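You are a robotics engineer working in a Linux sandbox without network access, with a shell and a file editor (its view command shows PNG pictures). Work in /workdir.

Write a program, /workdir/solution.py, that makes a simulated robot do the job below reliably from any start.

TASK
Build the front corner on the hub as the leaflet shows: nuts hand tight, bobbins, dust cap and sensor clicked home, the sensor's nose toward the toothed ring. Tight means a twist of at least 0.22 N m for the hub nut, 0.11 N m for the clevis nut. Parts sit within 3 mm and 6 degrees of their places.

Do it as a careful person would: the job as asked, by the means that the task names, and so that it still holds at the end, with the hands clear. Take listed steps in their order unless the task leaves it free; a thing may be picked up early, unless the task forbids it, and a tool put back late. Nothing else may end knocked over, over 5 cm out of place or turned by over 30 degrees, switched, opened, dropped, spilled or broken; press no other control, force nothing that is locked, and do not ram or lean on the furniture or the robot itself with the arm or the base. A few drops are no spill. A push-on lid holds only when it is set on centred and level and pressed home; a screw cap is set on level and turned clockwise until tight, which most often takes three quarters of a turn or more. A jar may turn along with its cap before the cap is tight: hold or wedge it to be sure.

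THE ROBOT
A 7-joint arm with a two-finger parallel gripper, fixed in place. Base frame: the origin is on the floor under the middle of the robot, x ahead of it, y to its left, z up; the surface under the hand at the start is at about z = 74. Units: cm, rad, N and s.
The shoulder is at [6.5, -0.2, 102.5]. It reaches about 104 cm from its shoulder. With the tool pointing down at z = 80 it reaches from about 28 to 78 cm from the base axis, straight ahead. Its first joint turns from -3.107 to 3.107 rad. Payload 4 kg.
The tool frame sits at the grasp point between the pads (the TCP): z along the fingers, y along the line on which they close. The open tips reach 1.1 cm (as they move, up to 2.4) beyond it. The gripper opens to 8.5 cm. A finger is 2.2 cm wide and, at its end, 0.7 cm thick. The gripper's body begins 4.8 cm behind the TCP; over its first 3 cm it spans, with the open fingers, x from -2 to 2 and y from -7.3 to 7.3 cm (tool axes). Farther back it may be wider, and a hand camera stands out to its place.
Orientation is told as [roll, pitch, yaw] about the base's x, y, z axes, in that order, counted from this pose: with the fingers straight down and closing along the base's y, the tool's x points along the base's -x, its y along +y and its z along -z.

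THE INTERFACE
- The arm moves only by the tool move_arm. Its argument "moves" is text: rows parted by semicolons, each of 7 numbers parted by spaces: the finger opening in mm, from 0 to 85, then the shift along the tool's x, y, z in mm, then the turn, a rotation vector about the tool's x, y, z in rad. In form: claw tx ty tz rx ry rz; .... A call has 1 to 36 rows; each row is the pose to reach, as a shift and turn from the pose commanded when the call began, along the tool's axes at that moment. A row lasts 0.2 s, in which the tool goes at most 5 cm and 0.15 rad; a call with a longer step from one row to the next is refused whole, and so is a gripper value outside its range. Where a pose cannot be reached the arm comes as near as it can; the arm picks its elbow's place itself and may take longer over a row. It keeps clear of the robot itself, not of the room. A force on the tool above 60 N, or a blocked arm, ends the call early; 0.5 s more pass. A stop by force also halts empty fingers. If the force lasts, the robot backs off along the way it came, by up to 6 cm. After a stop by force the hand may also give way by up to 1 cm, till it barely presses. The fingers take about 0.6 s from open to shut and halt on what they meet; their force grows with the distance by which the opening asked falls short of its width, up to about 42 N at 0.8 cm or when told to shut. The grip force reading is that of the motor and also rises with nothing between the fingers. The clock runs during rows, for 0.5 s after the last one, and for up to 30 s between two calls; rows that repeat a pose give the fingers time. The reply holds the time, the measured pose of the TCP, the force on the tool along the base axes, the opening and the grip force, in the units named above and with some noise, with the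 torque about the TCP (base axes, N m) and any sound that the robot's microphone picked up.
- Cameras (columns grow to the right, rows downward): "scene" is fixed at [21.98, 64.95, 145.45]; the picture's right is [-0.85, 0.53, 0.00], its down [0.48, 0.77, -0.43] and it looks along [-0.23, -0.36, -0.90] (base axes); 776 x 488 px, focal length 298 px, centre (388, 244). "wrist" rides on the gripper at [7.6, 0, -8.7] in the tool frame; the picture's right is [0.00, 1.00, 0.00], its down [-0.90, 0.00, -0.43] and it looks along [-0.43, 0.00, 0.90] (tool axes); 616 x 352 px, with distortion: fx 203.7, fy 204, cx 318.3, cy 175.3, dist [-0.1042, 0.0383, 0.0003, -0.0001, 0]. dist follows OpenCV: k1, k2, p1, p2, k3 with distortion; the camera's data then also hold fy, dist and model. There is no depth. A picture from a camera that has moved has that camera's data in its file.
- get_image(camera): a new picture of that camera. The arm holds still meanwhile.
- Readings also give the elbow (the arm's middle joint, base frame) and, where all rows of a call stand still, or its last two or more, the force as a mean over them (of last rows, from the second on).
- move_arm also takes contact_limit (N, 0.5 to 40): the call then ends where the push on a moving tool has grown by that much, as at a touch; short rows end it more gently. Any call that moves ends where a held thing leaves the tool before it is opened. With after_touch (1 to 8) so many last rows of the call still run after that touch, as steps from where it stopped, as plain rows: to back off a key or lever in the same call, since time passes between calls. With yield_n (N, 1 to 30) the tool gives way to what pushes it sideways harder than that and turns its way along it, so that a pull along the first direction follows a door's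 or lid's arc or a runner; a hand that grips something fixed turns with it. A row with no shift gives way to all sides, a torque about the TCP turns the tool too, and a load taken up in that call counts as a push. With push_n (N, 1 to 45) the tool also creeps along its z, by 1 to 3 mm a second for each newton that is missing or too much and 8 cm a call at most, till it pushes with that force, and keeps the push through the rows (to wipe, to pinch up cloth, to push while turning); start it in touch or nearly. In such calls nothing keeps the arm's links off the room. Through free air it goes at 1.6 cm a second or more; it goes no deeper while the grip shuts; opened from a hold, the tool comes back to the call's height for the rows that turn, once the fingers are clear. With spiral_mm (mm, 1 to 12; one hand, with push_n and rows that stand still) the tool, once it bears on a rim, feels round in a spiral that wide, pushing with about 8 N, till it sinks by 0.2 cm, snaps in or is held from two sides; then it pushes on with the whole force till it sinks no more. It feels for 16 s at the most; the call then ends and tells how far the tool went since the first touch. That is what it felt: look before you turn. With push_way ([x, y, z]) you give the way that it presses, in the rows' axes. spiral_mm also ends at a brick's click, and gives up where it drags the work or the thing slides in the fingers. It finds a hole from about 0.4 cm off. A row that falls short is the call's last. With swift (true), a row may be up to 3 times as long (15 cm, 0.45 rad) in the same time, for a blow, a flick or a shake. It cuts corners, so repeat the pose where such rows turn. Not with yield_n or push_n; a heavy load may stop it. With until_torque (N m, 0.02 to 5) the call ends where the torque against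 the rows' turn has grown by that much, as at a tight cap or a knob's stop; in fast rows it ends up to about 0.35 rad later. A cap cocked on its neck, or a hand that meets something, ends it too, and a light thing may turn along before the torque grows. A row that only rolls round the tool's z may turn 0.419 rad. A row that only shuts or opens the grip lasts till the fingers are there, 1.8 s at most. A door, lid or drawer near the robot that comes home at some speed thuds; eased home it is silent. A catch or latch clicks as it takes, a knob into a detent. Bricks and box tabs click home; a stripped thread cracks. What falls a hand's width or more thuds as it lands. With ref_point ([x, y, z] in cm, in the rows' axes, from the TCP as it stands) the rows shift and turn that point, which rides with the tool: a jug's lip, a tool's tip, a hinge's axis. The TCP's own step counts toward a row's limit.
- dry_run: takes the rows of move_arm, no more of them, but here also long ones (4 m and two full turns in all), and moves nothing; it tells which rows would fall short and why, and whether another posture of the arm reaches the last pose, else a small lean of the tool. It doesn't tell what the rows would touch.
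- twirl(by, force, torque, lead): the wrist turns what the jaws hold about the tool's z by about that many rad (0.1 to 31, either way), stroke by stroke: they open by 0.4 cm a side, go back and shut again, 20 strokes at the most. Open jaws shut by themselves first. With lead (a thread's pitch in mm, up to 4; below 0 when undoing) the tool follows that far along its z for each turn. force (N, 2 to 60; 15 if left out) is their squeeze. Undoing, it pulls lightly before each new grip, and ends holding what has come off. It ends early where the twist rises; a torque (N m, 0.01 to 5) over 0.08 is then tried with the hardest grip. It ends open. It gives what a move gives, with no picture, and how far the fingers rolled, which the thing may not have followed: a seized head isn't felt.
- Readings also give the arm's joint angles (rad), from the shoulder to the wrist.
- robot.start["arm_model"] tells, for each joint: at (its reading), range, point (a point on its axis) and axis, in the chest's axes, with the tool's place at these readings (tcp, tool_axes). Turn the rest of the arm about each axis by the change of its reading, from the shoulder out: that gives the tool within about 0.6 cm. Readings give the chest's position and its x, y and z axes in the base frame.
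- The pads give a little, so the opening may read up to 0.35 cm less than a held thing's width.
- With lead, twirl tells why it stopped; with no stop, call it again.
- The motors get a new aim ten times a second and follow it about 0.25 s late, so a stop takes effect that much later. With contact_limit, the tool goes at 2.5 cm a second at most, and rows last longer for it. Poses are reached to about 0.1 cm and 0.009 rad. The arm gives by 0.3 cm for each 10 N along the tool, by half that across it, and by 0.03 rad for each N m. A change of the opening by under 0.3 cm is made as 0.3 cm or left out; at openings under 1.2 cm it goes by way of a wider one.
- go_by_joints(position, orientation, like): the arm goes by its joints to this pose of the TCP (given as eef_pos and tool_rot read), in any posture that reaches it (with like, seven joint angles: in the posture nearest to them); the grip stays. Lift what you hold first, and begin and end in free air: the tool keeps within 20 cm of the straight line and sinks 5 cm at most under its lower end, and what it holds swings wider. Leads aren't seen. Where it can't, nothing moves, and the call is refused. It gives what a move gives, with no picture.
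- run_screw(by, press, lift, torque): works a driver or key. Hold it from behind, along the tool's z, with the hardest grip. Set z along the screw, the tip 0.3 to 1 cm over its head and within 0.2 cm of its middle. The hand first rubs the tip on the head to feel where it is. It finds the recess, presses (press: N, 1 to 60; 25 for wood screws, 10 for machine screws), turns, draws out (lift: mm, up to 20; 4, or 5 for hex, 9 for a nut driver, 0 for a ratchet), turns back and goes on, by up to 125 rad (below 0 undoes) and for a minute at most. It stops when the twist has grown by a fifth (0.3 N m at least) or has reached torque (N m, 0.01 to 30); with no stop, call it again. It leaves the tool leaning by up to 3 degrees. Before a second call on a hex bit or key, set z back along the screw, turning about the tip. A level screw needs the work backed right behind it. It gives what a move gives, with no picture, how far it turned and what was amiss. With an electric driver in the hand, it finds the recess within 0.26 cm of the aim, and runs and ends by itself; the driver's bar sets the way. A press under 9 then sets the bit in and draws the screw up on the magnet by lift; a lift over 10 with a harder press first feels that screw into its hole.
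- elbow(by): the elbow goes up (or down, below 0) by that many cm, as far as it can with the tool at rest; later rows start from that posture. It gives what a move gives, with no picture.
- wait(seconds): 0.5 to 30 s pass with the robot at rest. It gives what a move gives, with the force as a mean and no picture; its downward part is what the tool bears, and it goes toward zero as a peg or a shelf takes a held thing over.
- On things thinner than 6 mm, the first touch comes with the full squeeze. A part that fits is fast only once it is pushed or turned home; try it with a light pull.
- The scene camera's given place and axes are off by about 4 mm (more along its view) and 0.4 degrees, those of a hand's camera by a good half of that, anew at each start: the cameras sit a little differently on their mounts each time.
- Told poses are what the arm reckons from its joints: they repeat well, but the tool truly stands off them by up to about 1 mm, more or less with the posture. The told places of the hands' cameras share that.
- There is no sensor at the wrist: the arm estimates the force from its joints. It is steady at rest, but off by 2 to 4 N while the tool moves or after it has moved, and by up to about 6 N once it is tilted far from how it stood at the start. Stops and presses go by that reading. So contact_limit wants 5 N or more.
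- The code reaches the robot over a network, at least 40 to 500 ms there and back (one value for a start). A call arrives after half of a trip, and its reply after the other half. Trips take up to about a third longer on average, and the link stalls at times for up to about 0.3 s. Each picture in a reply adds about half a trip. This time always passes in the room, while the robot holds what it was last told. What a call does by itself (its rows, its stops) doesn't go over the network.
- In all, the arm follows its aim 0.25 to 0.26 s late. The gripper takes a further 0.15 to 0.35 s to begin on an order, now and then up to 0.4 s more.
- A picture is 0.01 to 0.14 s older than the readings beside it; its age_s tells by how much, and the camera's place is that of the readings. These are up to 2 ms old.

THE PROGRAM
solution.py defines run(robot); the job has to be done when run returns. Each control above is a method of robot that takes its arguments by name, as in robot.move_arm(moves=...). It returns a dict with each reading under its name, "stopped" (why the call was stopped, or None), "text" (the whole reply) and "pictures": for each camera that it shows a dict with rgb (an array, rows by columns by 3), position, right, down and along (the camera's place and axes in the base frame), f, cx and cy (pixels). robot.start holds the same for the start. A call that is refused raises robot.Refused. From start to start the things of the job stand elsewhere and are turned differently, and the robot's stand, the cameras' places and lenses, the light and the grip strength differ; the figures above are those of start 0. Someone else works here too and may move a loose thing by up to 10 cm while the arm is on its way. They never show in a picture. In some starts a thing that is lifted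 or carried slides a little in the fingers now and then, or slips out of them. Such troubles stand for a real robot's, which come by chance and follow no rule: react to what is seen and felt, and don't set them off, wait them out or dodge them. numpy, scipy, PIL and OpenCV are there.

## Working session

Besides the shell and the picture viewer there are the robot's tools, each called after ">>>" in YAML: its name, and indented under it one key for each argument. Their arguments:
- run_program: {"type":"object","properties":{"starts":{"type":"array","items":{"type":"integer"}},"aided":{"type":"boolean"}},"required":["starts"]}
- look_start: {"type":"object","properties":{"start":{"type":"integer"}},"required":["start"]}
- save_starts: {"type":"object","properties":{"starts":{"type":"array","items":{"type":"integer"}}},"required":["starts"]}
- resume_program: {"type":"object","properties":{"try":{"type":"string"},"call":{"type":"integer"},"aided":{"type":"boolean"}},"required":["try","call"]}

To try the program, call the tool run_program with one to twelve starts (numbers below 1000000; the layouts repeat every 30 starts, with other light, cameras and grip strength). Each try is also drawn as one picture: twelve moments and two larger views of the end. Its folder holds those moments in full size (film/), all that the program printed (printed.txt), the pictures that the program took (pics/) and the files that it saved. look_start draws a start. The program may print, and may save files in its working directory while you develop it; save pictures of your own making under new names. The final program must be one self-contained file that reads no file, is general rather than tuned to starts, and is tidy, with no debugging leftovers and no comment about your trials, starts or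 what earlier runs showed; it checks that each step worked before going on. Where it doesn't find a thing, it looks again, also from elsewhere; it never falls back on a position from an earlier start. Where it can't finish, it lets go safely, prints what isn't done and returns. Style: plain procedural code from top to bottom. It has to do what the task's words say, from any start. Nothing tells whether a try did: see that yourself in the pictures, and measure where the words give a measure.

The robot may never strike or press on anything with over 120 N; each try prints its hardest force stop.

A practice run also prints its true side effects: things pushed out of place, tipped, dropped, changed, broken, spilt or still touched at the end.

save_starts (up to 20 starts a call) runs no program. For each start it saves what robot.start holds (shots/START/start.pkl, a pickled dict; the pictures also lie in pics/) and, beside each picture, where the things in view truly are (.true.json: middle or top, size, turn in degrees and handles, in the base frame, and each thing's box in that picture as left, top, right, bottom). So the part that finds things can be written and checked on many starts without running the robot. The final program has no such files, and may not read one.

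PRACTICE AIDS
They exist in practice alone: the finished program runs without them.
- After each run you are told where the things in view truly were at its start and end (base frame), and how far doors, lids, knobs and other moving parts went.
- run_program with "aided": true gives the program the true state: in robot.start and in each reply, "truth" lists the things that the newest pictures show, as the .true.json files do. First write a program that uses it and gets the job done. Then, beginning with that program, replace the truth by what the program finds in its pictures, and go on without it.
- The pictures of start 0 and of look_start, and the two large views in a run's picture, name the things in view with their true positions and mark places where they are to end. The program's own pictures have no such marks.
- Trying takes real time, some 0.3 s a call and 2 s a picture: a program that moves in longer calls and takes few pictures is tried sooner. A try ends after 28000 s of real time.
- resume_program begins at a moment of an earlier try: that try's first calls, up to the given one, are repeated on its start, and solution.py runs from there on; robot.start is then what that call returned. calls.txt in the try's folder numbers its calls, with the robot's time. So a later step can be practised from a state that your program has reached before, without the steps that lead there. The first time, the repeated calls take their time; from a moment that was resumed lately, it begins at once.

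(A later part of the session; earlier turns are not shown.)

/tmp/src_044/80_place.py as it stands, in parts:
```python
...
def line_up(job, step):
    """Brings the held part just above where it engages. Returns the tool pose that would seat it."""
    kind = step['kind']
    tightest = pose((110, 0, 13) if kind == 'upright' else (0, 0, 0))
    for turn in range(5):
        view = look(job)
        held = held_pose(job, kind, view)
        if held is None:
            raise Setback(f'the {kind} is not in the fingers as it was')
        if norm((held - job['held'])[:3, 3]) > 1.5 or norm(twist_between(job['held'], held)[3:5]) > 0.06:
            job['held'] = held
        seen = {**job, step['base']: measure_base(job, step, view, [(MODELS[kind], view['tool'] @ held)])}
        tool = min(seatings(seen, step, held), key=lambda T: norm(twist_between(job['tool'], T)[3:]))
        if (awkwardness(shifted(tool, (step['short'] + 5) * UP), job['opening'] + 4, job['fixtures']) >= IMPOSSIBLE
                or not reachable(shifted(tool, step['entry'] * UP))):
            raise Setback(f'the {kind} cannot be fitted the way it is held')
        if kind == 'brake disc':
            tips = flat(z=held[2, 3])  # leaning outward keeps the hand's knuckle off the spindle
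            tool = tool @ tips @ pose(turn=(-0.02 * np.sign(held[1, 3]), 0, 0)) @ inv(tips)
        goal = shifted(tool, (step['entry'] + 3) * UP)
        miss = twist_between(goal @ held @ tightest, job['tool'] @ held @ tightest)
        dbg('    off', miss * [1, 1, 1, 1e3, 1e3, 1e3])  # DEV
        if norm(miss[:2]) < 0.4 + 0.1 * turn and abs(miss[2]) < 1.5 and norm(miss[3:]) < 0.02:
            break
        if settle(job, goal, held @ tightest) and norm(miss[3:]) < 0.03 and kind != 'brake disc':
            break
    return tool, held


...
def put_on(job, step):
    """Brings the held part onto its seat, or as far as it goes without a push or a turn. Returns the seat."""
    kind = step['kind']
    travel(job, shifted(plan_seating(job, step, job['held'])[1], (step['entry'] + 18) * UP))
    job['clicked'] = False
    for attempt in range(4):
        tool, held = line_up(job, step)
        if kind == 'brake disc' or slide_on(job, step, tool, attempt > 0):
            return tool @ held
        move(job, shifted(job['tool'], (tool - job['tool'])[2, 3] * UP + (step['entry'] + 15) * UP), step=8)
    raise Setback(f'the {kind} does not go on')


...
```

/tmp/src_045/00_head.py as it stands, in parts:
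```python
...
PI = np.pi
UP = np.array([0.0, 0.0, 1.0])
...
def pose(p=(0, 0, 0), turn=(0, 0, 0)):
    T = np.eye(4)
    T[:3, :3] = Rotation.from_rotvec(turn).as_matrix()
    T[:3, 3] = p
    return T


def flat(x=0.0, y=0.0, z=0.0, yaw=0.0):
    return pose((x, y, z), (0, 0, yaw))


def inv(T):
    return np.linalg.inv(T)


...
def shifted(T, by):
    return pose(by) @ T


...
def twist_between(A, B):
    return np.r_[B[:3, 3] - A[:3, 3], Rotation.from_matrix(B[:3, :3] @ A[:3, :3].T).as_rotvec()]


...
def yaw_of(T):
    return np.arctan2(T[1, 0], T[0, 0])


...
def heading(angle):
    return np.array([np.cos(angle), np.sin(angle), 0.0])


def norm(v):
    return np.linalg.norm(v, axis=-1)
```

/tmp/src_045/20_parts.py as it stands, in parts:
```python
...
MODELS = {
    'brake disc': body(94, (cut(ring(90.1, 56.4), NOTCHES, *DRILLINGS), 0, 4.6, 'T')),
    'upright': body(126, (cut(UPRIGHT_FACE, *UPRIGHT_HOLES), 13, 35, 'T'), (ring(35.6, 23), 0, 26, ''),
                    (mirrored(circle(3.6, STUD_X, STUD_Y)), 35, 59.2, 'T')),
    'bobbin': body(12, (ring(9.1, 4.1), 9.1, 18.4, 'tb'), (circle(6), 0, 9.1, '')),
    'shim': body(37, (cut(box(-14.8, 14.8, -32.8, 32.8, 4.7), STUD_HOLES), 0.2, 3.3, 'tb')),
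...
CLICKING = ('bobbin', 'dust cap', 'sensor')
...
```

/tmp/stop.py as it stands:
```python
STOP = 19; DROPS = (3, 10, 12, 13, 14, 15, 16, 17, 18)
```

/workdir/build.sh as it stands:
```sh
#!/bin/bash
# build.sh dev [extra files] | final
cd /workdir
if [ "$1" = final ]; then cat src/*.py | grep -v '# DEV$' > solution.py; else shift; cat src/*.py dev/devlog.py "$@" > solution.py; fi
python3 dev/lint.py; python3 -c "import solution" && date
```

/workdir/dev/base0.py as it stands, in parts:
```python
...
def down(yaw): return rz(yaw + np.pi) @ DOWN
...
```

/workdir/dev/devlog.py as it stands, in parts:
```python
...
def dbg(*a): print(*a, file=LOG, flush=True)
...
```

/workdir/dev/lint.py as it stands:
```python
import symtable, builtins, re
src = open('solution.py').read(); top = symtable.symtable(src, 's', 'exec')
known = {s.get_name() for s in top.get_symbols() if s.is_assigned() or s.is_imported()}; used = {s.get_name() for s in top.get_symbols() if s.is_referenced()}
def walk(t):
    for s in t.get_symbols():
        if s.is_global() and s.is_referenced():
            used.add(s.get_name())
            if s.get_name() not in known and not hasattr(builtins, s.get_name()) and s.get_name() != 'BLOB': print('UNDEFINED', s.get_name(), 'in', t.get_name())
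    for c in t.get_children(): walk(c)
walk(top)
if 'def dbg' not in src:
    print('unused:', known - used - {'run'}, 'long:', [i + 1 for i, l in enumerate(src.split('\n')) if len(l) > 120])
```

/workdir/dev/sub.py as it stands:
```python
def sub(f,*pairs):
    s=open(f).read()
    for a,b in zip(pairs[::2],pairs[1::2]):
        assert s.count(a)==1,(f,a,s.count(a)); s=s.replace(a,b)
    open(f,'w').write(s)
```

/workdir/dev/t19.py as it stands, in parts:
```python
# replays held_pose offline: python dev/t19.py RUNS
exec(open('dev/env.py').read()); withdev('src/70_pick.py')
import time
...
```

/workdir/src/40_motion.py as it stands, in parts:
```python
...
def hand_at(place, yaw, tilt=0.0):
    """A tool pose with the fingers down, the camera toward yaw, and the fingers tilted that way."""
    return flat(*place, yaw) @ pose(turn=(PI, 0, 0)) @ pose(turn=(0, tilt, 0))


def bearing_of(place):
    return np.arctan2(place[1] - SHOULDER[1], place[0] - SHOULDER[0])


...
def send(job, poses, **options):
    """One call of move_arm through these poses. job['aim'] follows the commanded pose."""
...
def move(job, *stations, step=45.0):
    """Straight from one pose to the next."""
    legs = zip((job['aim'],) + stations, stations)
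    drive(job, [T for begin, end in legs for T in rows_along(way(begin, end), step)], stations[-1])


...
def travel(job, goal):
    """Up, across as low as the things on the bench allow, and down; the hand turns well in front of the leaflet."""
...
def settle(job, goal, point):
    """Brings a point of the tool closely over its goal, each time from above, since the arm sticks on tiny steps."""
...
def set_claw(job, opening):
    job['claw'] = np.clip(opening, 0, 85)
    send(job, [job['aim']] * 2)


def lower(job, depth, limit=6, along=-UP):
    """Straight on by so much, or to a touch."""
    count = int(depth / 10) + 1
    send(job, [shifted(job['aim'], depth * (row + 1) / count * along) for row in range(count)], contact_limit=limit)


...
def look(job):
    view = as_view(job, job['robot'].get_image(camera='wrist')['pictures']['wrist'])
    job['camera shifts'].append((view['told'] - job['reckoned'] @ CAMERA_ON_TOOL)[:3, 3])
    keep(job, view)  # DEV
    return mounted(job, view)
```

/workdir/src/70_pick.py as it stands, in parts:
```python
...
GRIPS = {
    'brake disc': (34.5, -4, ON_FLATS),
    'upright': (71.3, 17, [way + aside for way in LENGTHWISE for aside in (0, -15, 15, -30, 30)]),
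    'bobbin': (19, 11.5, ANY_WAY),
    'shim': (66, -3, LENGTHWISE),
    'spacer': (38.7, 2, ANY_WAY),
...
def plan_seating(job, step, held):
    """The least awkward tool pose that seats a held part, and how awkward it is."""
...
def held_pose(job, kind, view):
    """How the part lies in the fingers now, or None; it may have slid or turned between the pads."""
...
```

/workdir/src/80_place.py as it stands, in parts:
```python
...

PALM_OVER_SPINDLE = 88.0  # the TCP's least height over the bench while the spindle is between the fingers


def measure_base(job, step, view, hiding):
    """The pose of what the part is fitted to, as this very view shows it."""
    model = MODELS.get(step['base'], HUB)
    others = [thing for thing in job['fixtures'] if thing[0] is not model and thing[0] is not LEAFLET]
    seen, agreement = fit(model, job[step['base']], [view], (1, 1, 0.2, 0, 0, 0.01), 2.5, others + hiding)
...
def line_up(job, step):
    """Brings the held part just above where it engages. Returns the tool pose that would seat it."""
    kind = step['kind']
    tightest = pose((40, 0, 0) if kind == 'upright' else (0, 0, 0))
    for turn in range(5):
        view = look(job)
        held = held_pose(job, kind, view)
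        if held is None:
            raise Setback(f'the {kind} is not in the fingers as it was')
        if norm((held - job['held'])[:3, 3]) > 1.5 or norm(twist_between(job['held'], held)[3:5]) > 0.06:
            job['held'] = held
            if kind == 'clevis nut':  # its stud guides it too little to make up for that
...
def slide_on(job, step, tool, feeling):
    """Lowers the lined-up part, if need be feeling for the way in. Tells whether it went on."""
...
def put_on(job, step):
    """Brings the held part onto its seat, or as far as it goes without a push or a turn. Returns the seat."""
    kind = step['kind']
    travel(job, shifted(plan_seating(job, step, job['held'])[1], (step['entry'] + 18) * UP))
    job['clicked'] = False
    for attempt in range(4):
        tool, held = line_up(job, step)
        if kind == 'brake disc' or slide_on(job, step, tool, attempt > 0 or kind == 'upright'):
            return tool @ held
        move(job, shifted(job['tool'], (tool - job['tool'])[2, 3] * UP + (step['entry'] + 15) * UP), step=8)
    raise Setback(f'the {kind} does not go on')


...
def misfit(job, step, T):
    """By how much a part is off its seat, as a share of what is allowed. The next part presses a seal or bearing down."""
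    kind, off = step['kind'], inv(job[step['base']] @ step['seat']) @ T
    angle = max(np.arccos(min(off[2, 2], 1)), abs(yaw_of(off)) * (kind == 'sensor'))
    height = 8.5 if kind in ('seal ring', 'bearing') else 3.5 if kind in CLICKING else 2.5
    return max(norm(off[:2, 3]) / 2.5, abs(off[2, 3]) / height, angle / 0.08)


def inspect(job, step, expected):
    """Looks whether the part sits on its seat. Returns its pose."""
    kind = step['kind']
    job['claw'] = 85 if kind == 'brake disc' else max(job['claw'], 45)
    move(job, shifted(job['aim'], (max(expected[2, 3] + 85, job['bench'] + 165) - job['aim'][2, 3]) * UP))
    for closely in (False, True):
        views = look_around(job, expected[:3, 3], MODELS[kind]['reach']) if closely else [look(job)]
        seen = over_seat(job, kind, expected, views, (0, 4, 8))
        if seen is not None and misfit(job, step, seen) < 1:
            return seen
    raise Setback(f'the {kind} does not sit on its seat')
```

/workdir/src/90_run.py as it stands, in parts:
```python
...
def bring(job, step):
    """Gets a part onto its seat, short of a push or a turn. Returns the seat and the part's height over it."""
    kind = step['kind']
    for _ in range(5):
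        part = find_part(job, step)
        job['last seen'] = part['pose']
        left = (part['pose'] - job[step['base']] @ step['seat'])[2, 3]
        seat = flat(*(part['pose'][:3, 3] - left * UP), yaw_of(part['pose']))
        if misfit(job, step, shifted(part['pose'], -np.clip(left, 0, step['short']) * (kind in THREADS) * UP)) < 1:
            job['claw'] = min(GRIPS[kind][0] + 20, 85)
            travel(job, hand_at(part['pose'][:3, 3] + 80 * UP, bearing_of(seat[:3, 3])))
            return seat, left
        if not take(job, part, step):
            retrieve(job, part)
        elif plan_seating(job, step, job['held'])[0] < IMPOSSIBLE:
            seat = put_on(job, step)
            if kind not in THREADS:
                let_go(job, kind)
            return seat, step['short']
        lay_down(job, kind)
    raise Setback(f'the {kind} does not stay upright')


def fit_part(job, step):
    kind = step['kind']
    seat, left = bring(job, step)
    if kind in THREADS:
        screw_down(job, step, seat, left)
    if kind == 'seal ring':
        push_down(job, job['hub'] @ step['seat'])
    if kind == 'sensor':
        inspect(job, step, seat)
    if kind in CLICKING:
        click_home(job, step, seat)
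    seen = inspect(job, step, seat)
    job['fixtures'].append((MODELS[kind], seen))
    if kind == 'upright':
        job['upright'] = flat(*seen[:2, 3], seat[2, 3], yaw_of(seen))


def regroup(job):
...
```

View /workdir/view/a.jpg

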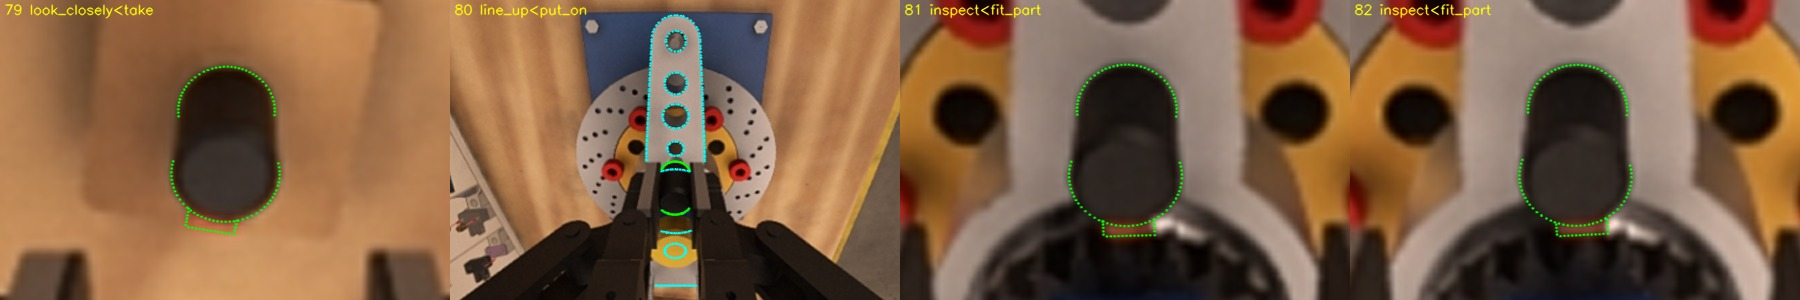

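```bash
cd /workdir && cat > /tmp/e.py <<'E'
exec(open('dev/sub.py').read())
sub('src/80_place.py',
"pose((40, 0, 0) if kind","pose((110, 0, 13) if kind",
"attempt > 0 or kind == 'upright')","attempt > 0)",
"""    angle = max(np.arccos(min(off[2, 2], 1)), abs(yaw_of(off)) * (kind == 'sensor'))
    height = 8.5 if kind in ('seal ring', 'bearing') else 3.5 if kind in CLICKING else 2.5
    return max(norm(off[:2, 3]) / 2.5, abs(off[2, 3]) / height, angle / 0.08)
""","""    aside, height, lean = LEEWAY.get(kind, (2.5, 3.5 if kind in CLICKING else 2.5, 0.08))
    turn = abs(yaw_of(off)) * (kind == 'sensor') / (0.09 if job['clicked'] else 0.045)
    return max(norm(off[:2, 3]) / aside, abs(off[2, 3]) / height, np.arccos(min(off[2, 2], 1)) / lean, turn)


def hover_over(job, kind, T):
    job['claw'] = min(GRIPS[kind][0] + 20, 85)
    travel(job, hand_at(T[:3, 3] + 80 * UP, bearing_of(T[:3, 3])))
""",
'''"""By how much a part is off its seat, as a share of what is allowed. The next part presses a seal or bearing down."""''',
'''"""By how much a part is off its seat, as a share of what is allowed."""''',
"""is between the fingers

""","""is between the fingers

# How far aside, high and leaning these parts may look on their seats. The next part presses a seal or a bearing
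# down, and the count of its turns tells more about a small nut than a picture does.
LEEWAY = {'seal ring': (2.5, 8.5, 0.08), 'bearing': (2.5, 8.5, 0.08), 'clevis nut': (3.5, 4.5, 0.25)}

""",
"for closely in (False, True):","for closely in (True,) if kind == 'sensor' else (False, True):")
sub('src/90_run.py',
"""            job['claw'] = min(GRIPS[kind][0] + 20, 85)
            travel(job, hand_at(part['pose'][:3, 3] + 80 * UP, bearing_of(seat[:3, 3])))
""","""            hover_over(job, kind, part['pose'])
""",
"""        inspect(job, step, seat)
    if kind in CL""","""        hover_over(job, kind, inspect(job, step, seat))
    if kind in CL""",
"""    job['fixtures'].append((MODELS[kind], seen))
    if kind == 'upright':
        job['upright'] = flat(*seen[:2, 3], seat[2, 3], yaw_of(seen))
""","""    if kind == 'upright':
        job['upright'] = seen = job['hub'] @ step['seat']
    job['fixtures'].append((MODELS[kind], seen))
""")
E
python3 /tmp/e.py; cat > dev/e22.py <<'E'

STEPS = STEPS[7:11]
_put_on = put_on
def put_on(job, step):
    if step['kind'] != 'upright': return _put_on(job, step)
    kind = 'upright'; H = job['hub'][:3, :3]; nominal = job['held'].copy()
    travel(job, shifted(plan_seating(job, step, job['held'])[1], (step['entry'] + 18) * UP))
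    line_up(job, step)
    for d in ((0.8, 0), (-0.8, 0), (0, 0.8), (0, -0.8), (0, 0)):
        for radius in (0, 1.2, 1.8):
            tool, held = line_up(job, dict(step, entry=31))
            goal = shifted(tool, 34 * UP + H @ (*d, 0)); P = held @ pose((110, 0, 13))
            settle(job, goal, P)
            at = H.T @ ((job['tool'] - tool) @ P)[:3, 3]
            begin = job['aim']
            if radius:
                send(job, [shifted(begin, radius * min(1, (k + 1) / 3, (29 - k) / 3) * heading(k * PI / 4) - (2.5 + k * 0.17) * UP) for k in range(30)])
            lower(job, job['aim'][2, 3] - tool[2, 3] - 21)
            at2 = H.T @ ((job['tool'] - tool) @ P)[:3, 3]
            v = look(job); now = held_pose(job, kind, v)
            tilt = H.T @ twist_between(job['hub'], v['tool'] @ now)[3:] * 1e3
            L = None
            if abs(tilt[1]) < 45:
                ok = slide_on(job, step, tool, False); L = round(job['tool'][2, 3] - tool[2, 3], 1)
                if ok and abs(twist_between(nominal, job['held'])[4]) > 0.05:
                    set_claw(job, 82); job['held'] = None; T = tool @ held @ inv(nominal)
                    move(job, shifted(T, 5 * UP), T, step=6); set_claw(job, 0); job['held'] = nominal.copy()
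            dbg('TRIAL', d, radius, 'at', at[:2], at2[:2], 'tilt', tilt.round(), 'L', L)
            move(job, shifted(job['aim'], (tool - job['aim'])[2, 3] * UP + 48 * UP), step=8)
    return _put_on(job, step)
E
bash build.sh dev dev/e22.py
```

```text
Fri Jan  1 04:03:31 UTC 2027
```

>>> run_program:
  starts: [96,103,105,108]

```text
start 96: the program ran to its end; ended at 538 s after 305 calls; force stops 0; side effects: none; picture: runs/046_start96/film.png
truly, at the start (base frame, cm): floating brake disc middle [31.6, 64.6, 75.8], turned -48.0 degrees; seal ring middle [34.0, 35.7, 74.4], turned -41.0 degrees; wheel bearing middle [45.3, 25.6, 74.6], turned 134.0 degrees; bearing spacer middle [30.2, 29.6, 74.7], turned -90.0 degrees; front upright middle [76.2, 27.1, 76.9], turned 154.0 degrees; wheel bearing middle [46.2, 57.9, 74.6], turned -105.0 degrees; toothed speed ring middle [50.9, 18.0, 74.5], turned -30.0 degrees; camber shim middle [78.8, 7.7, 75.3], turned 24.0 degrees; ball joint clevis middle [65.9, 3.5, 74.6], turned -44.0 degrees; drive bobbin middle [15.9, 51.3, 75.4], turned -48.0 degrees; drive bobbin middle [18.7, 48.2, 75.4], turned -48.0 degrees; drive bobbin middle [21.5, 45.1, 75.4], turned -48.0 degrees; drive bobbin middle [19.0, 54.2, 75.4], turned -48.0 degrees; drive bobbin middle [21.8, 51.1, 75.4], turned -48.0 degrees; drive bobbin middle [24.6, 48.0, 75.4], turned -48.0 degrees; hub nut middle [56.2, 8.9, 74.6], turned -19.0 degrees
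truly, at the end (base frame, cm): floating brake disc middle [31.6, 64.6, 75.8], turned -48.0 degrees; wheel bearing middle [45.3, 25.6, 74.6], turned 134.0 degrees; bearing spacer middle [51.6, 37.5, 82.2], turned -86.0 degrees; front upright middle [52.6, 36.6, 83.2], turned -45.0 degrees; wheel bearing middle [51.6, 37.5, 80.9], turned -69.0 degrees; toothed speed ring middle [50.9, 18.0, 74.5], turned -30.0 degrees; camber shim middle [78.8, 7.7, 75.3], turned 24.0 degrees; ball joint clevis middle [65.9, 3.5, 74.6], turned -44.0 degrees; drive bobbin middle [15.9, 51.3, 75.4], turned -48.0 degrees; drive bobbin middle [18.7, 48.2, 75.4], turned -48.0 degrees; drive bobbin middle [21.5, 45.1, 75.4], turned -48.0 degrees; drive bobbin middle [19.0, 54.2, 75.4], turned -48.0 degrees; drive bobbin middle [21.8, 51.1, 75.4], turned -48.0 degrees; drive bobbin middle [24.6, 48.0, 75.4], turned -48.0 degrees; hub nut middle [56.2, 8.9, 74.6], turned -19.0 degrees; dust cap middle [62.7, 24.3, 74.7], turned -32.0 degrees
Setback: the upright slipped out of the fingers.
All parts are fitted.

start 103: the program ran to its end; ended at 467 s after 260 calls; force stops 0; side effects: none; picture: runs/046_start103/film.png
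truly, at the start (base frame, cm): floating brake disc middle [22.1, 69.1, 75.8], turned -45.0 degrees; seal ring middle [24.9, 52.2, 74.4], turned -49.0 degrees; wheel bearing middle [18.6, 42.9, 74.6], turned -41.0 degrees; bearing spacer middle [45.7, 55.8, 74.7], turned -105.0 degrees; front upright middle [56.0, 34.5, 76.9], turned -51.0 degrees; wheel bearing middle [25.7, 33.2, 74.6], turned -112.0 degrees; toothed speed ring middle [36.3, 26.2, 74.5], turned -20.0 degrees; camber shim middle [61.0, 13.1, 75.3], turned 74.0 degrees; ball joint clevis middle [71.5, 24.1, 74.6], turned -159.0 degrees; drive bobbin middle [-0.6, 60.8, 75.4], turned -45.0 degrees; drive bobbin middle [2.3, 57.8, 75.4], turned -45.0 degrees; drive bobbin middle [5.3, 54.9, 75.4], turned -45.0 degrees; drive bobbin middle [2.3, 63.8, 75.4], turned -45.0 degrees; drive bobbin middle [5.3, 60.8, 75.4], turned -45.0 degrees; drive bobbin middle [8.3, 57.9, 75.4], turned -45.0 degrees; hub nut middle [49.3, 14.4, 74.6], turned 169.0 degrees
truly, at the end (base frame, cm): floating brake disc middle [22.1, 69.1, 75.8], turned -45.0 degrees; wheel bearing middle [18.6, 42.9, 74.6], turned -41.0 degrees; bearing spacer middle [37.5, 44.6, 82.2], turned -102.0 degrees; front upright middle [38.4, 43.6, 83.2], turned -45.0 degrees; wheel bearing middle [37.5, 44.5, 80.9], turned -67.0 degrees; toothed speed ring middle [36.3, 26.2, 74.5], turned -20.0 degrees; camber shim middle [61.0, 13.1, 75.3], turned 74.0 degrees; ball joint clevis middle [71.5, 24.1, 74.6], turned -159.0 degrees; drive bobbin middle [-0.6, 60.8, 75.4], turned -45.0 degrees; drive bobbin middle [2.3, 57.8, 75.4], turned -45.0 degrees; drive bobbin middle [5.3, 54.9, 75.4], turned -45.0 degrees; drive bobbin middle [2.3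, 63.8, 75.4], turned -45.0 degrees; drive bobbin middle [5.3, 60.8, 75.4], turned -45.0 degrees; drive bobbin middle [8.3, 57.9, 75.4], turned -45.0 degrees; hub nut middle [49.3, 14.4, 74.6], turned 169.0 degrees; dust cap middle [47.7, 24.7, 74.7], turned -25.0 degrees
All parts are fitted.

start 105: the program ran to its end; ended at 438 s after 252 calls; force stops 0; side effects: none; picture: runs/046_start105/film.png
truly, at the start (base frame, cm): floating brake disc middle [16.1, 73.8, 75.8], turned -54.0 degrees; seal ring middle [10.2, 52.6, 74.4], turned -21.0 degrees; wheel bearing middle [48.1, 55.1, 74.6], turned -172.0 degrees; bearing spacer middle [26.2, 34.0, 74.7], turned -62.0 degrees; front upright middle [66.1, 23.4, 76.9], turned 142.0 degrees; wheel bearing middle [17.1, 42.4, 74.6], turned 65.0 degrees; toothed speed ring middle [32.7, 26.8, 74.5], turned -36.0 degrees; camber shim middle [52.6, 18.8, 75.3], turned 15.0 degrees; ball joint clevis middle [65.9, 2.4, 74.6], turned 113.0 degrees; hub nut middle [41.4, 23.2, 74.6], turned 38.0 degrees; dust cap middle [41.7, 32.9, 74.7], turned -45.0 degrees; speed sensor middle [49.8, 34.3, 76.3], turned -23.0 degrees; clevis nut middle [60.0, 8.9, 74.5], turned -20.0 degrees; clevis nut middle [41.5, 14.6, 74.5], turned -60.0 degrees; shim rest middle [52.6, 18.9, 74.6], turned -75.0 degrees; sensor rest middle [50.1, 34.1, 74.8], turned -23.0 degrees
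truly, at the end (base frame, cm): floating brake disc middle [16.1, 73.8, 75.8], turned -54.0 degrees; wheel bearing middle [33.9, 48.0, 80.9], turned 158.0 degrees; bearing spacer middle [33.9, 48.1, 82.2], turned -63.0 degrees; front upright middle [34.8, 47.2, 83.2], turned -45.0 degrees; wheel bearing middle [17.1, 42.4, 74.6], turned 65.0 degrees; toothed speed ring middle [32.7, 26.8, 74.5], turned -36.0 degrees; camber shim middle [52.6, 18.8, 75.3], turned 15.0 degrees; ball joint clevis middle [65.9, 2.4, 74.6], turned 113.0 degrees; drive bobbin middle [-4.3, 65.9, 75.4], turned -47.0 degrees; drive bobbin middle [-1.5, 62.8, 75.4], turned -47.0 degrees; drive bobbin middle [1.4, 59.7, 75.4], turned -47.0 degrees; drive bobbin middle [-1.2, 68.7, 75.4], turned -47.0 degrees; drive bobbin middle [1.6, 65.6, 75.4], turned -47.0 degrees; drive bobbin middle [4.4, 62.5, 75.4], turned -47.0 degrees; hub nut middle [41.4, 23.2, 74.6], turned 38.0 degrees; dust cap middle [41.7, 32.9, 74.7], turned -45.0 degrees
All parts are fitted.

start 108: the program ran to its end; ended at 447 s after 263 calls; force stops 0; side effects: none; picture: runs/046_start108/film.png
truly, at the start (base frame, cm): floating brake disc middle [21.3, 61.7, 75.8], turned -42.0 degrees; seal ring middle [18.4, 43.0, 74.4], turned 145.0 degrees; wheel bearing middle [23.6, 50.4, 74.6], turned -36.0 degrees; bearing spacer middle [43.8, 3.9, 74.7], turned -130.0 degrees; front upright middle [71.4, 16.4, 76.9], turned -30.0 degrees; wheel bearing middle [30.4, 22.8, 74.6], turned 1.0 degrees; toothed speed ring middle [39.1, 17.1, 74.5], turned -74.0 degrees; camber shim middle [61.5, 9.1, 75.3], turned 37.0 degrees; ball joint clevis middle [67.9, 2.3, 74.6], turned 33.0 degrees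; drive bobbin middle [-0.8, 57.5, 75.4], turned -58.0 degrees; drive bobbin middle [1.4, 53.9, 75.4], turned -58.0 degrees; drive bobbin middle [3.6, 50.3, 75.4], turned -58.0 degrees; drive bobbin middle [2.8, 59.7, 75.4], turned -58.0 degrees; drive bobbin middle [5.0, 56.1, 75.4], turned -58.0 degrees; drive bobbin middle [7.2, 52.5, 75.4], turned -58.0 degrees; hub nut middle [47.5, 9.5, 74.6], turned -50.0 degrees
truly, at the end (base frame, cm): floating brake disc middle [21.3, 61.7, 75.8], turned -42.0 degrees; wheel bearing middle [23.6, 50.4, 74.6], turned -36.0 degrees; bearing spacer middle [37.5, 37.5, 82.2], turned -131.0 degrees; front upright middle [38.4, 36.6, 83.2], turned -45.0 degrees; wheel bearing middle [37.5, 37.5, 80.9], turned -45.0 degrees; toothed speed ring middle [39.1, 17.1, 74.5], turned -74.0 degrees; camber shim middle [61.5, 9.1, 75.3], turned 37.0 degrees; ball joint clevis middle [67.9, 2.3, 74.6], turned 33.0 degrees; drive bobbin middle [-0.8, 57.5, 75.4], turned -58.0 degrees; drive bobbin middle [1.4, 53.9, 75.4], turned -58.0 degrees; drive bobbin middle [3.6, 50.3, 75.4], turned -58.0 degrees; drive bobbin middle [2.8, 59.7, 75.4], turned -58.0 degrees; drive bobbin middle [5.0, 56.1, 75.4], turned -58.0 degrees; drive bobbin middle [7.2, 52.5, 75.4], turned -58.0 degrees; hub nut middle [47.5, 9.5, 74.6], turned -50.0 degrees; dust cap middle [48.5, 22.1, 74.7], turned 0.0 degrees
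All parts are fitted.
```

```bash
cd /workdir; for r in runs/046_*; do echo $r; grep "TRIAL\|SETBACK" $r/log.txt | sed 's/  */ /g; s/TRIAL //' | head -24; done
```

```text
runs/046_start103
(0.8, 0) 0 at [1.15 0.16] [ 0.26 -0.36] tilt [-20. -42. 7.] L 13.4
(0.8, 0) 1.2 at [ 0.34 -0.14] [ 0.11 -0.1 ] tilt [-13. -37. 9.] L 12.8
(0.8, 0) 1.8 at [0.73 0.26] [0.44 0.01] tilt [ 2. -3. -4.] L -0.1
(-0.8, 0) 0 at [-0.79 -0.05] [-2.19 -0.62] tilt [-21. -61. 8.] L None
(-0.8, 0) 1.2 at [-0.85 0.11] [-0.61 -0.61] tilt [ -6. -12. -0.] L -0.2
(-0.8, 0) 1.8 at [-0.88 -0.49] [-0.59 -0.36] tilt [-5. -2. -3.] L 2.7
(0, 0.8) 0 at [-0.19 0.51] [0.04 0.34] tilt [-21. -48. 5.] L None
(0, 0.8) 1.2 at [-0.18 0.94] [0.2 0.58] tilt [-18. -44. 6.] L 5.5
(0, 0.8) 1.8 at [0.29 0.78] [-0.29 0.25] tilt [-12. -14. 1.] L 0.3
(0, -0.8) 0 at [-0.23 -1.13] [-0.04 -1.3 ] tilt [-22. -50. 2.] L None
(0, -0.8) 1.2 at [ 0.09 -0.93] [ 0.55 -1.04] tilt [-26. -54. 7.] L None
(0, -0.8) 1.8 at [-0.34 -0.74] [ 0.4 -0.7] tilt [-5. -5. 2.] L -0.2
(0, 0) 0 at [-0.09 0.02] [-0.18 -0.21] tilt [-2. -5. -4.] L 4.8
(0, 0) 1.2 at [-0.12 -0.41] [-0.32 -0.35] tilt [-2. 4. -4.] L -0.4
(0, 0) 1.8 at [-0.4 0.11] [0.28 0.31] tilt [-19. -45. 6.] L None
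runs/046_start105
(0.8, 0) 0 at [ 1.1 -0.19] [1.29 0.04] tilt [ 1. -6. 11.] L 2.1
(0.8, 0) 1.2 at [ 1.02 -0.07] [ 0.78 -0.2 ] tilt [ 12. -38. 7.] L 4.7
(0.8, 0) 1.8 at [0.51 0.32] [0.53 0.48] tilt [ 4. -6. 3.] L 0.0
(-0.8, 0) 0 at [-1.02 0.3 ] [-0.76 1.34] tilt [ 17. -47. 16.] L None
(-0.8, 0) 1.2 at [-0.46 0.02] [-0.55 -0.57] tilt [ 1. -42. 10.] L 5.0
(-0.8, 0) 1.8 at [-0.5 -0.19] [-0.07 -0.55] tilt [ -5. -14. -2.] L 1.1
(0, 0.8) 0 at [0.33 0.65] [0.12 1.28] tilt [ 19. -50. 10.] L None
(0, 0.8) 1.2 at [0.11 0.85] [-0.34 0.36] tilt [ 21. -49. 9.] L None
(0, 0.8) 1.8 at [0.22 1.07] [0.38 0.69] tilt [ 6. -47. 14.] L None
(0, -0.8) 0 at [-0.03 -1.13] [ 0.05 -1.55] tilt [ 2. -23. 9.] L 1.9
(0, -0.8) 1.2 at [-0.01 -0.94] [ 0.64 -1.16] tilt [ 1. -5. 7.] L 0.4
(0, -0.8) 1.8 at [-0.11 -1.71] [-0.1 -1.45] tilt [ 16. -44. 6.] L 8.7
(0, 0) 0 at [0.06 0.35] [0.07 0.14] tilt [ 4. -3. 1.] L -0.5
(0, 0) 1.2 at [-0.15 -0.11] [0.67 0.47] tilt [ 17. -51. 12.] L None
(0, 0) 1.8 at [ 0.14 -0.37] [0.44 0.18] tilt [-4. -2. 1.] L -0.1
runs/046_start108
(0.8, 0) 0 at [ 1.06 -0.24] [0.73 0.51] tilt [ 11. -41. -3.] L 1.9
(0.8, 0) 1.2 at [0.75 0.16] [0.31 0.12] tilt [ 1. -3. 0.] L 4.2
(0.8, 0) 1.8 at [ 1.21 -0. ] [ 0.49 -0.01] tilt [ 2. -4. -0.] L 0.4
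(-0.8, 0) 0 at [-1.03 0.08] [-0.32 -0.19] tilt [ 5. -13. 2.] L 7.9
(-0.8, 0) 1.2 at [-0.65 -0.37] [-0.08 -0.23] tilt [-9. 0. -2.] L -0.3
(-0.8, 0) 1.8 at [-0.6 0.52] [-0.45 0.1 ] tilt [ 4. -26. -0.] L 8.0
(0, 0.8) 0 at [0.56 1.05] [0.42 0.92] tilt [ 9. -40. -5.] L -0.0
(0, 0.8) 1.2 at [0.17 0.47] [0.18 0.9 ] tilt [ 13. -36. -4.] L 5.0
(0, 0.8) 1.8 at [-0.38 0.86] [0.32 0.69] tilt [ 17. -34. -1.] L 1.0
(0, -0.8) 0 at [0.13 0.49] [0.44 0.29] tilt [ 1. -5. 6.] L 1.2
(0, -0.8) 1.2 at [-0.07 -1.18] [-0.2 -0.92] tilt [ 15. -29. -1.] L 6.9
(0, -0.8) 1.8 at [ 0.3 -0.6] [-0.12 -0.1 ] tilt [ 12. -37. -5.] L 14.6
(0, 0) 0 at [-0.1 0.03] [-0.52 0.46] tilt [-3. -6. 3.] L -0.3
(0, 0) 1.2 at [0.01 0.44] [0.37 0.32] tilt [ 10. -20. -2.] L -0.3
(0, 0) 1.8 at [0.05 0.03] [-0.23 0.03] tilt [ 1. -14. 3.] L -0.1
runs/046_start96
(0.8, 0) 0 at [ 1. -0.28] [ 0.01 -0.52] tilt [10. -8. -3.] L -0.3
(0.8, 0) 1.2 at [0.63 0.42] [0.82 0.86] tilt [ 22. -54. -0.] L None
(0.8, 0) 1.8 at [ 0.75 -0.05] [-0.01 0.29] tilt [ 16. -38. -6.] L 8.1
SETBACK the upright slipped out of the fingers
(0.8, 0) 0 at [ 1.25 -0.04] [ 1.31 -0.13] tilt [ 27. -70. -10.] L None
(0.8, 0) 1.2 at [ 0.69 -0.47] [ 1.39 -0.37] tilt [ 23. -55. -6.] L None
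(0.8, 0) 1.8 at [ 0.52 -0.14] [ 0.95 -0.02] tilt [ 32. -66. -16.] L None
(-0.8, 0) 0 at [-1.02 0.2 ] [-0.5 0.56] tilt [-1. -6. 2.] L -0.2
(-0.8, 0) 1.2 at [-0.81 -0.44] [-1.38 -0.88] tilt [ 27. -65. -8.] L None
(-0.8, 0) 1.8 at [-0.55 -0.29] [-0.84 -0.03] tilt [ 15. -40. -12.] L 11.5
(0, 0.8) 0 at [0.4 0.85] [0.21 0.99] tilt [ 21. -42. -8.] L 9.0
(0, 0.8) 1.2 at [-0.01 0.98] [0.21 1.1 ] tilt [ 17. -39. -4.] L 10.9
(0, 0.8) 1.8 at [0.14 0.75] [-0.53 0.31] tilt [ 20. -26. -8.] L 0.4
(0, -0.8) 0 at [ 0.07 -0.68] [ 0.07 -0.28] tilt [8. 1. 0.] L 4.3
(0, -0.8) 1.2 at [ 0.27 -0.6 ] [ 0.28 -0.91] tilt [ 19. -52. -10.] L None
(0, -0.8) 1.8 at [ 0.18 -0.85] [ 0.14 -0.01] tilt [ 37. -70. -43.] L None
(0, 0) 0 at [0.16 0.03] [ 0.2 -0.38] tilt [ 1. -2. -0.] L -0.2
(0, 0) 1.2 at [-0.19 -0.07] [-0.34 0.34] tilt [ 6. -26. -3.] L 3.7
(0, 0) 1.8 at [-0.03 0.25] [-0.1 -0.12] tilt [ 2. 3. -2.] L -0.3
```

```bash
cd /workdir && cat > /tmp/e.py <<'E'
exec(open('dev/sub.py').read())
sub('src/80_place.py',
"""        tool, held = line_up(job, step)
""","""        tool, held = line_up(job, step)
        if kind == 'upright':  # once more right over the tall pin, on which it would tip before a touch is felt
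            tool, held = line_up(job, dict(step, entry=31))
""",
"""LEEWAY = {'seal ring': (2.5, 8.5, 0.08), 'bearing': (2.5, 8.5, 0.08), 'clevis nut': (3.5, 4.5, 0.25)}""",
"""LEEWAY = {'seal ring': (2.5, 8.5, 0.08), 'bearing': (2.5, 8.5, 0.08), 'upright': (2.5, 2.5, 0.035),
          'clevis nut': (3.5, 4.5, 0.25)}""")
sub('src/70_pick.py',"'upright': (71.3, 17,","'upright': (71.3, 13,")
E
python3 /tmp/e.py; cat dev/drop.py; grep -h "RES upright" runs/04[0-6]*/log.txt | sed 's/.*lean //; s/ .*//' | sort -n | tr '\n' ' '; grep -c "disc slipped" runs/03[3-9]*/log.txt runs/04*/log.txt | grep -v ":0"
```

```text
# forces one drop on the way to the seat for the kinds in DROPS
_travel = travel; DROPPED = set(); RNG = []
def travel(job, goal):
    n = len(job['to do'])
    if sys._getframe(1).f_code.co_name != 'put_on' or n in DROPPED or 20 - n not in DROPS: return _travel(job, goal)
    if not RNG: RNG.append(np.random.default_rng(int(job['hub'][0, 3] * 100)))
    DROPPED.add(n); kind = job['taken']['kind']
    rows = []; real = globals()['drive']; globals()['drive'] = lambda j, r, g: rows.extend(r + [g] * 5)
    _travel(job, goal); globals()['drive'] = real
    k = int((len(rows) - 5) * RNG[0].uniform(0.0, 0.95)); rows = [within_reach(T) for T in rows[:k + 3]]
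    if k > 30: real(job, rows[:k - 20], rows[k - 20]); rows = rows[k - 20:]; k = 20
    w = min(GRIPS[kind][0] + 5, 85); begin = job['aim']
    text = '; '.join(' '.join(f'{v:.5f}' for v in np.r_[job['claw'] if i < k else w, twist_between(pose(), inv(begin) @ T)]) for i, T in enumerate(rows))
    note(job, job['robot'].move_arm(moves=text)); job['held'] = None; job['claw'] = w
    raise Setback(f"FORCED drop at {apply(inv(job['hub']), job['tool'][:3, 3]).round()}")
0.0 0.001 0.001 0.002 0.002 0.003 0.003 0.003 0.003 0.004 0.004 0.004 0.004 0.004 0.004 0.004 0.005 0.005 0.005 0.005 0.005 0.006 0.006 0.006 0.006 0.007 0.007 0.007 0.007 0.009 0.009 0.009 0.056 0.061 0.066 0.077 runs/034_start1/log.txt:3
runs/034_start10/log.txt:1
runs/034_start2/log.txt:3
runs/034_start4/log.txt:3
runs/037_start29/log.txt:1
runs/039_start29/log.txt:1
```

```bash
cd /workdir && printf '\nSTOP = 1; DROPS = (0,)\n' > /tmp/stop.py && bash build.sh dev dev/drop.py /tmp/stop.py
```

```text
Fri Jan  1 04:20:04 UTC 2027
```

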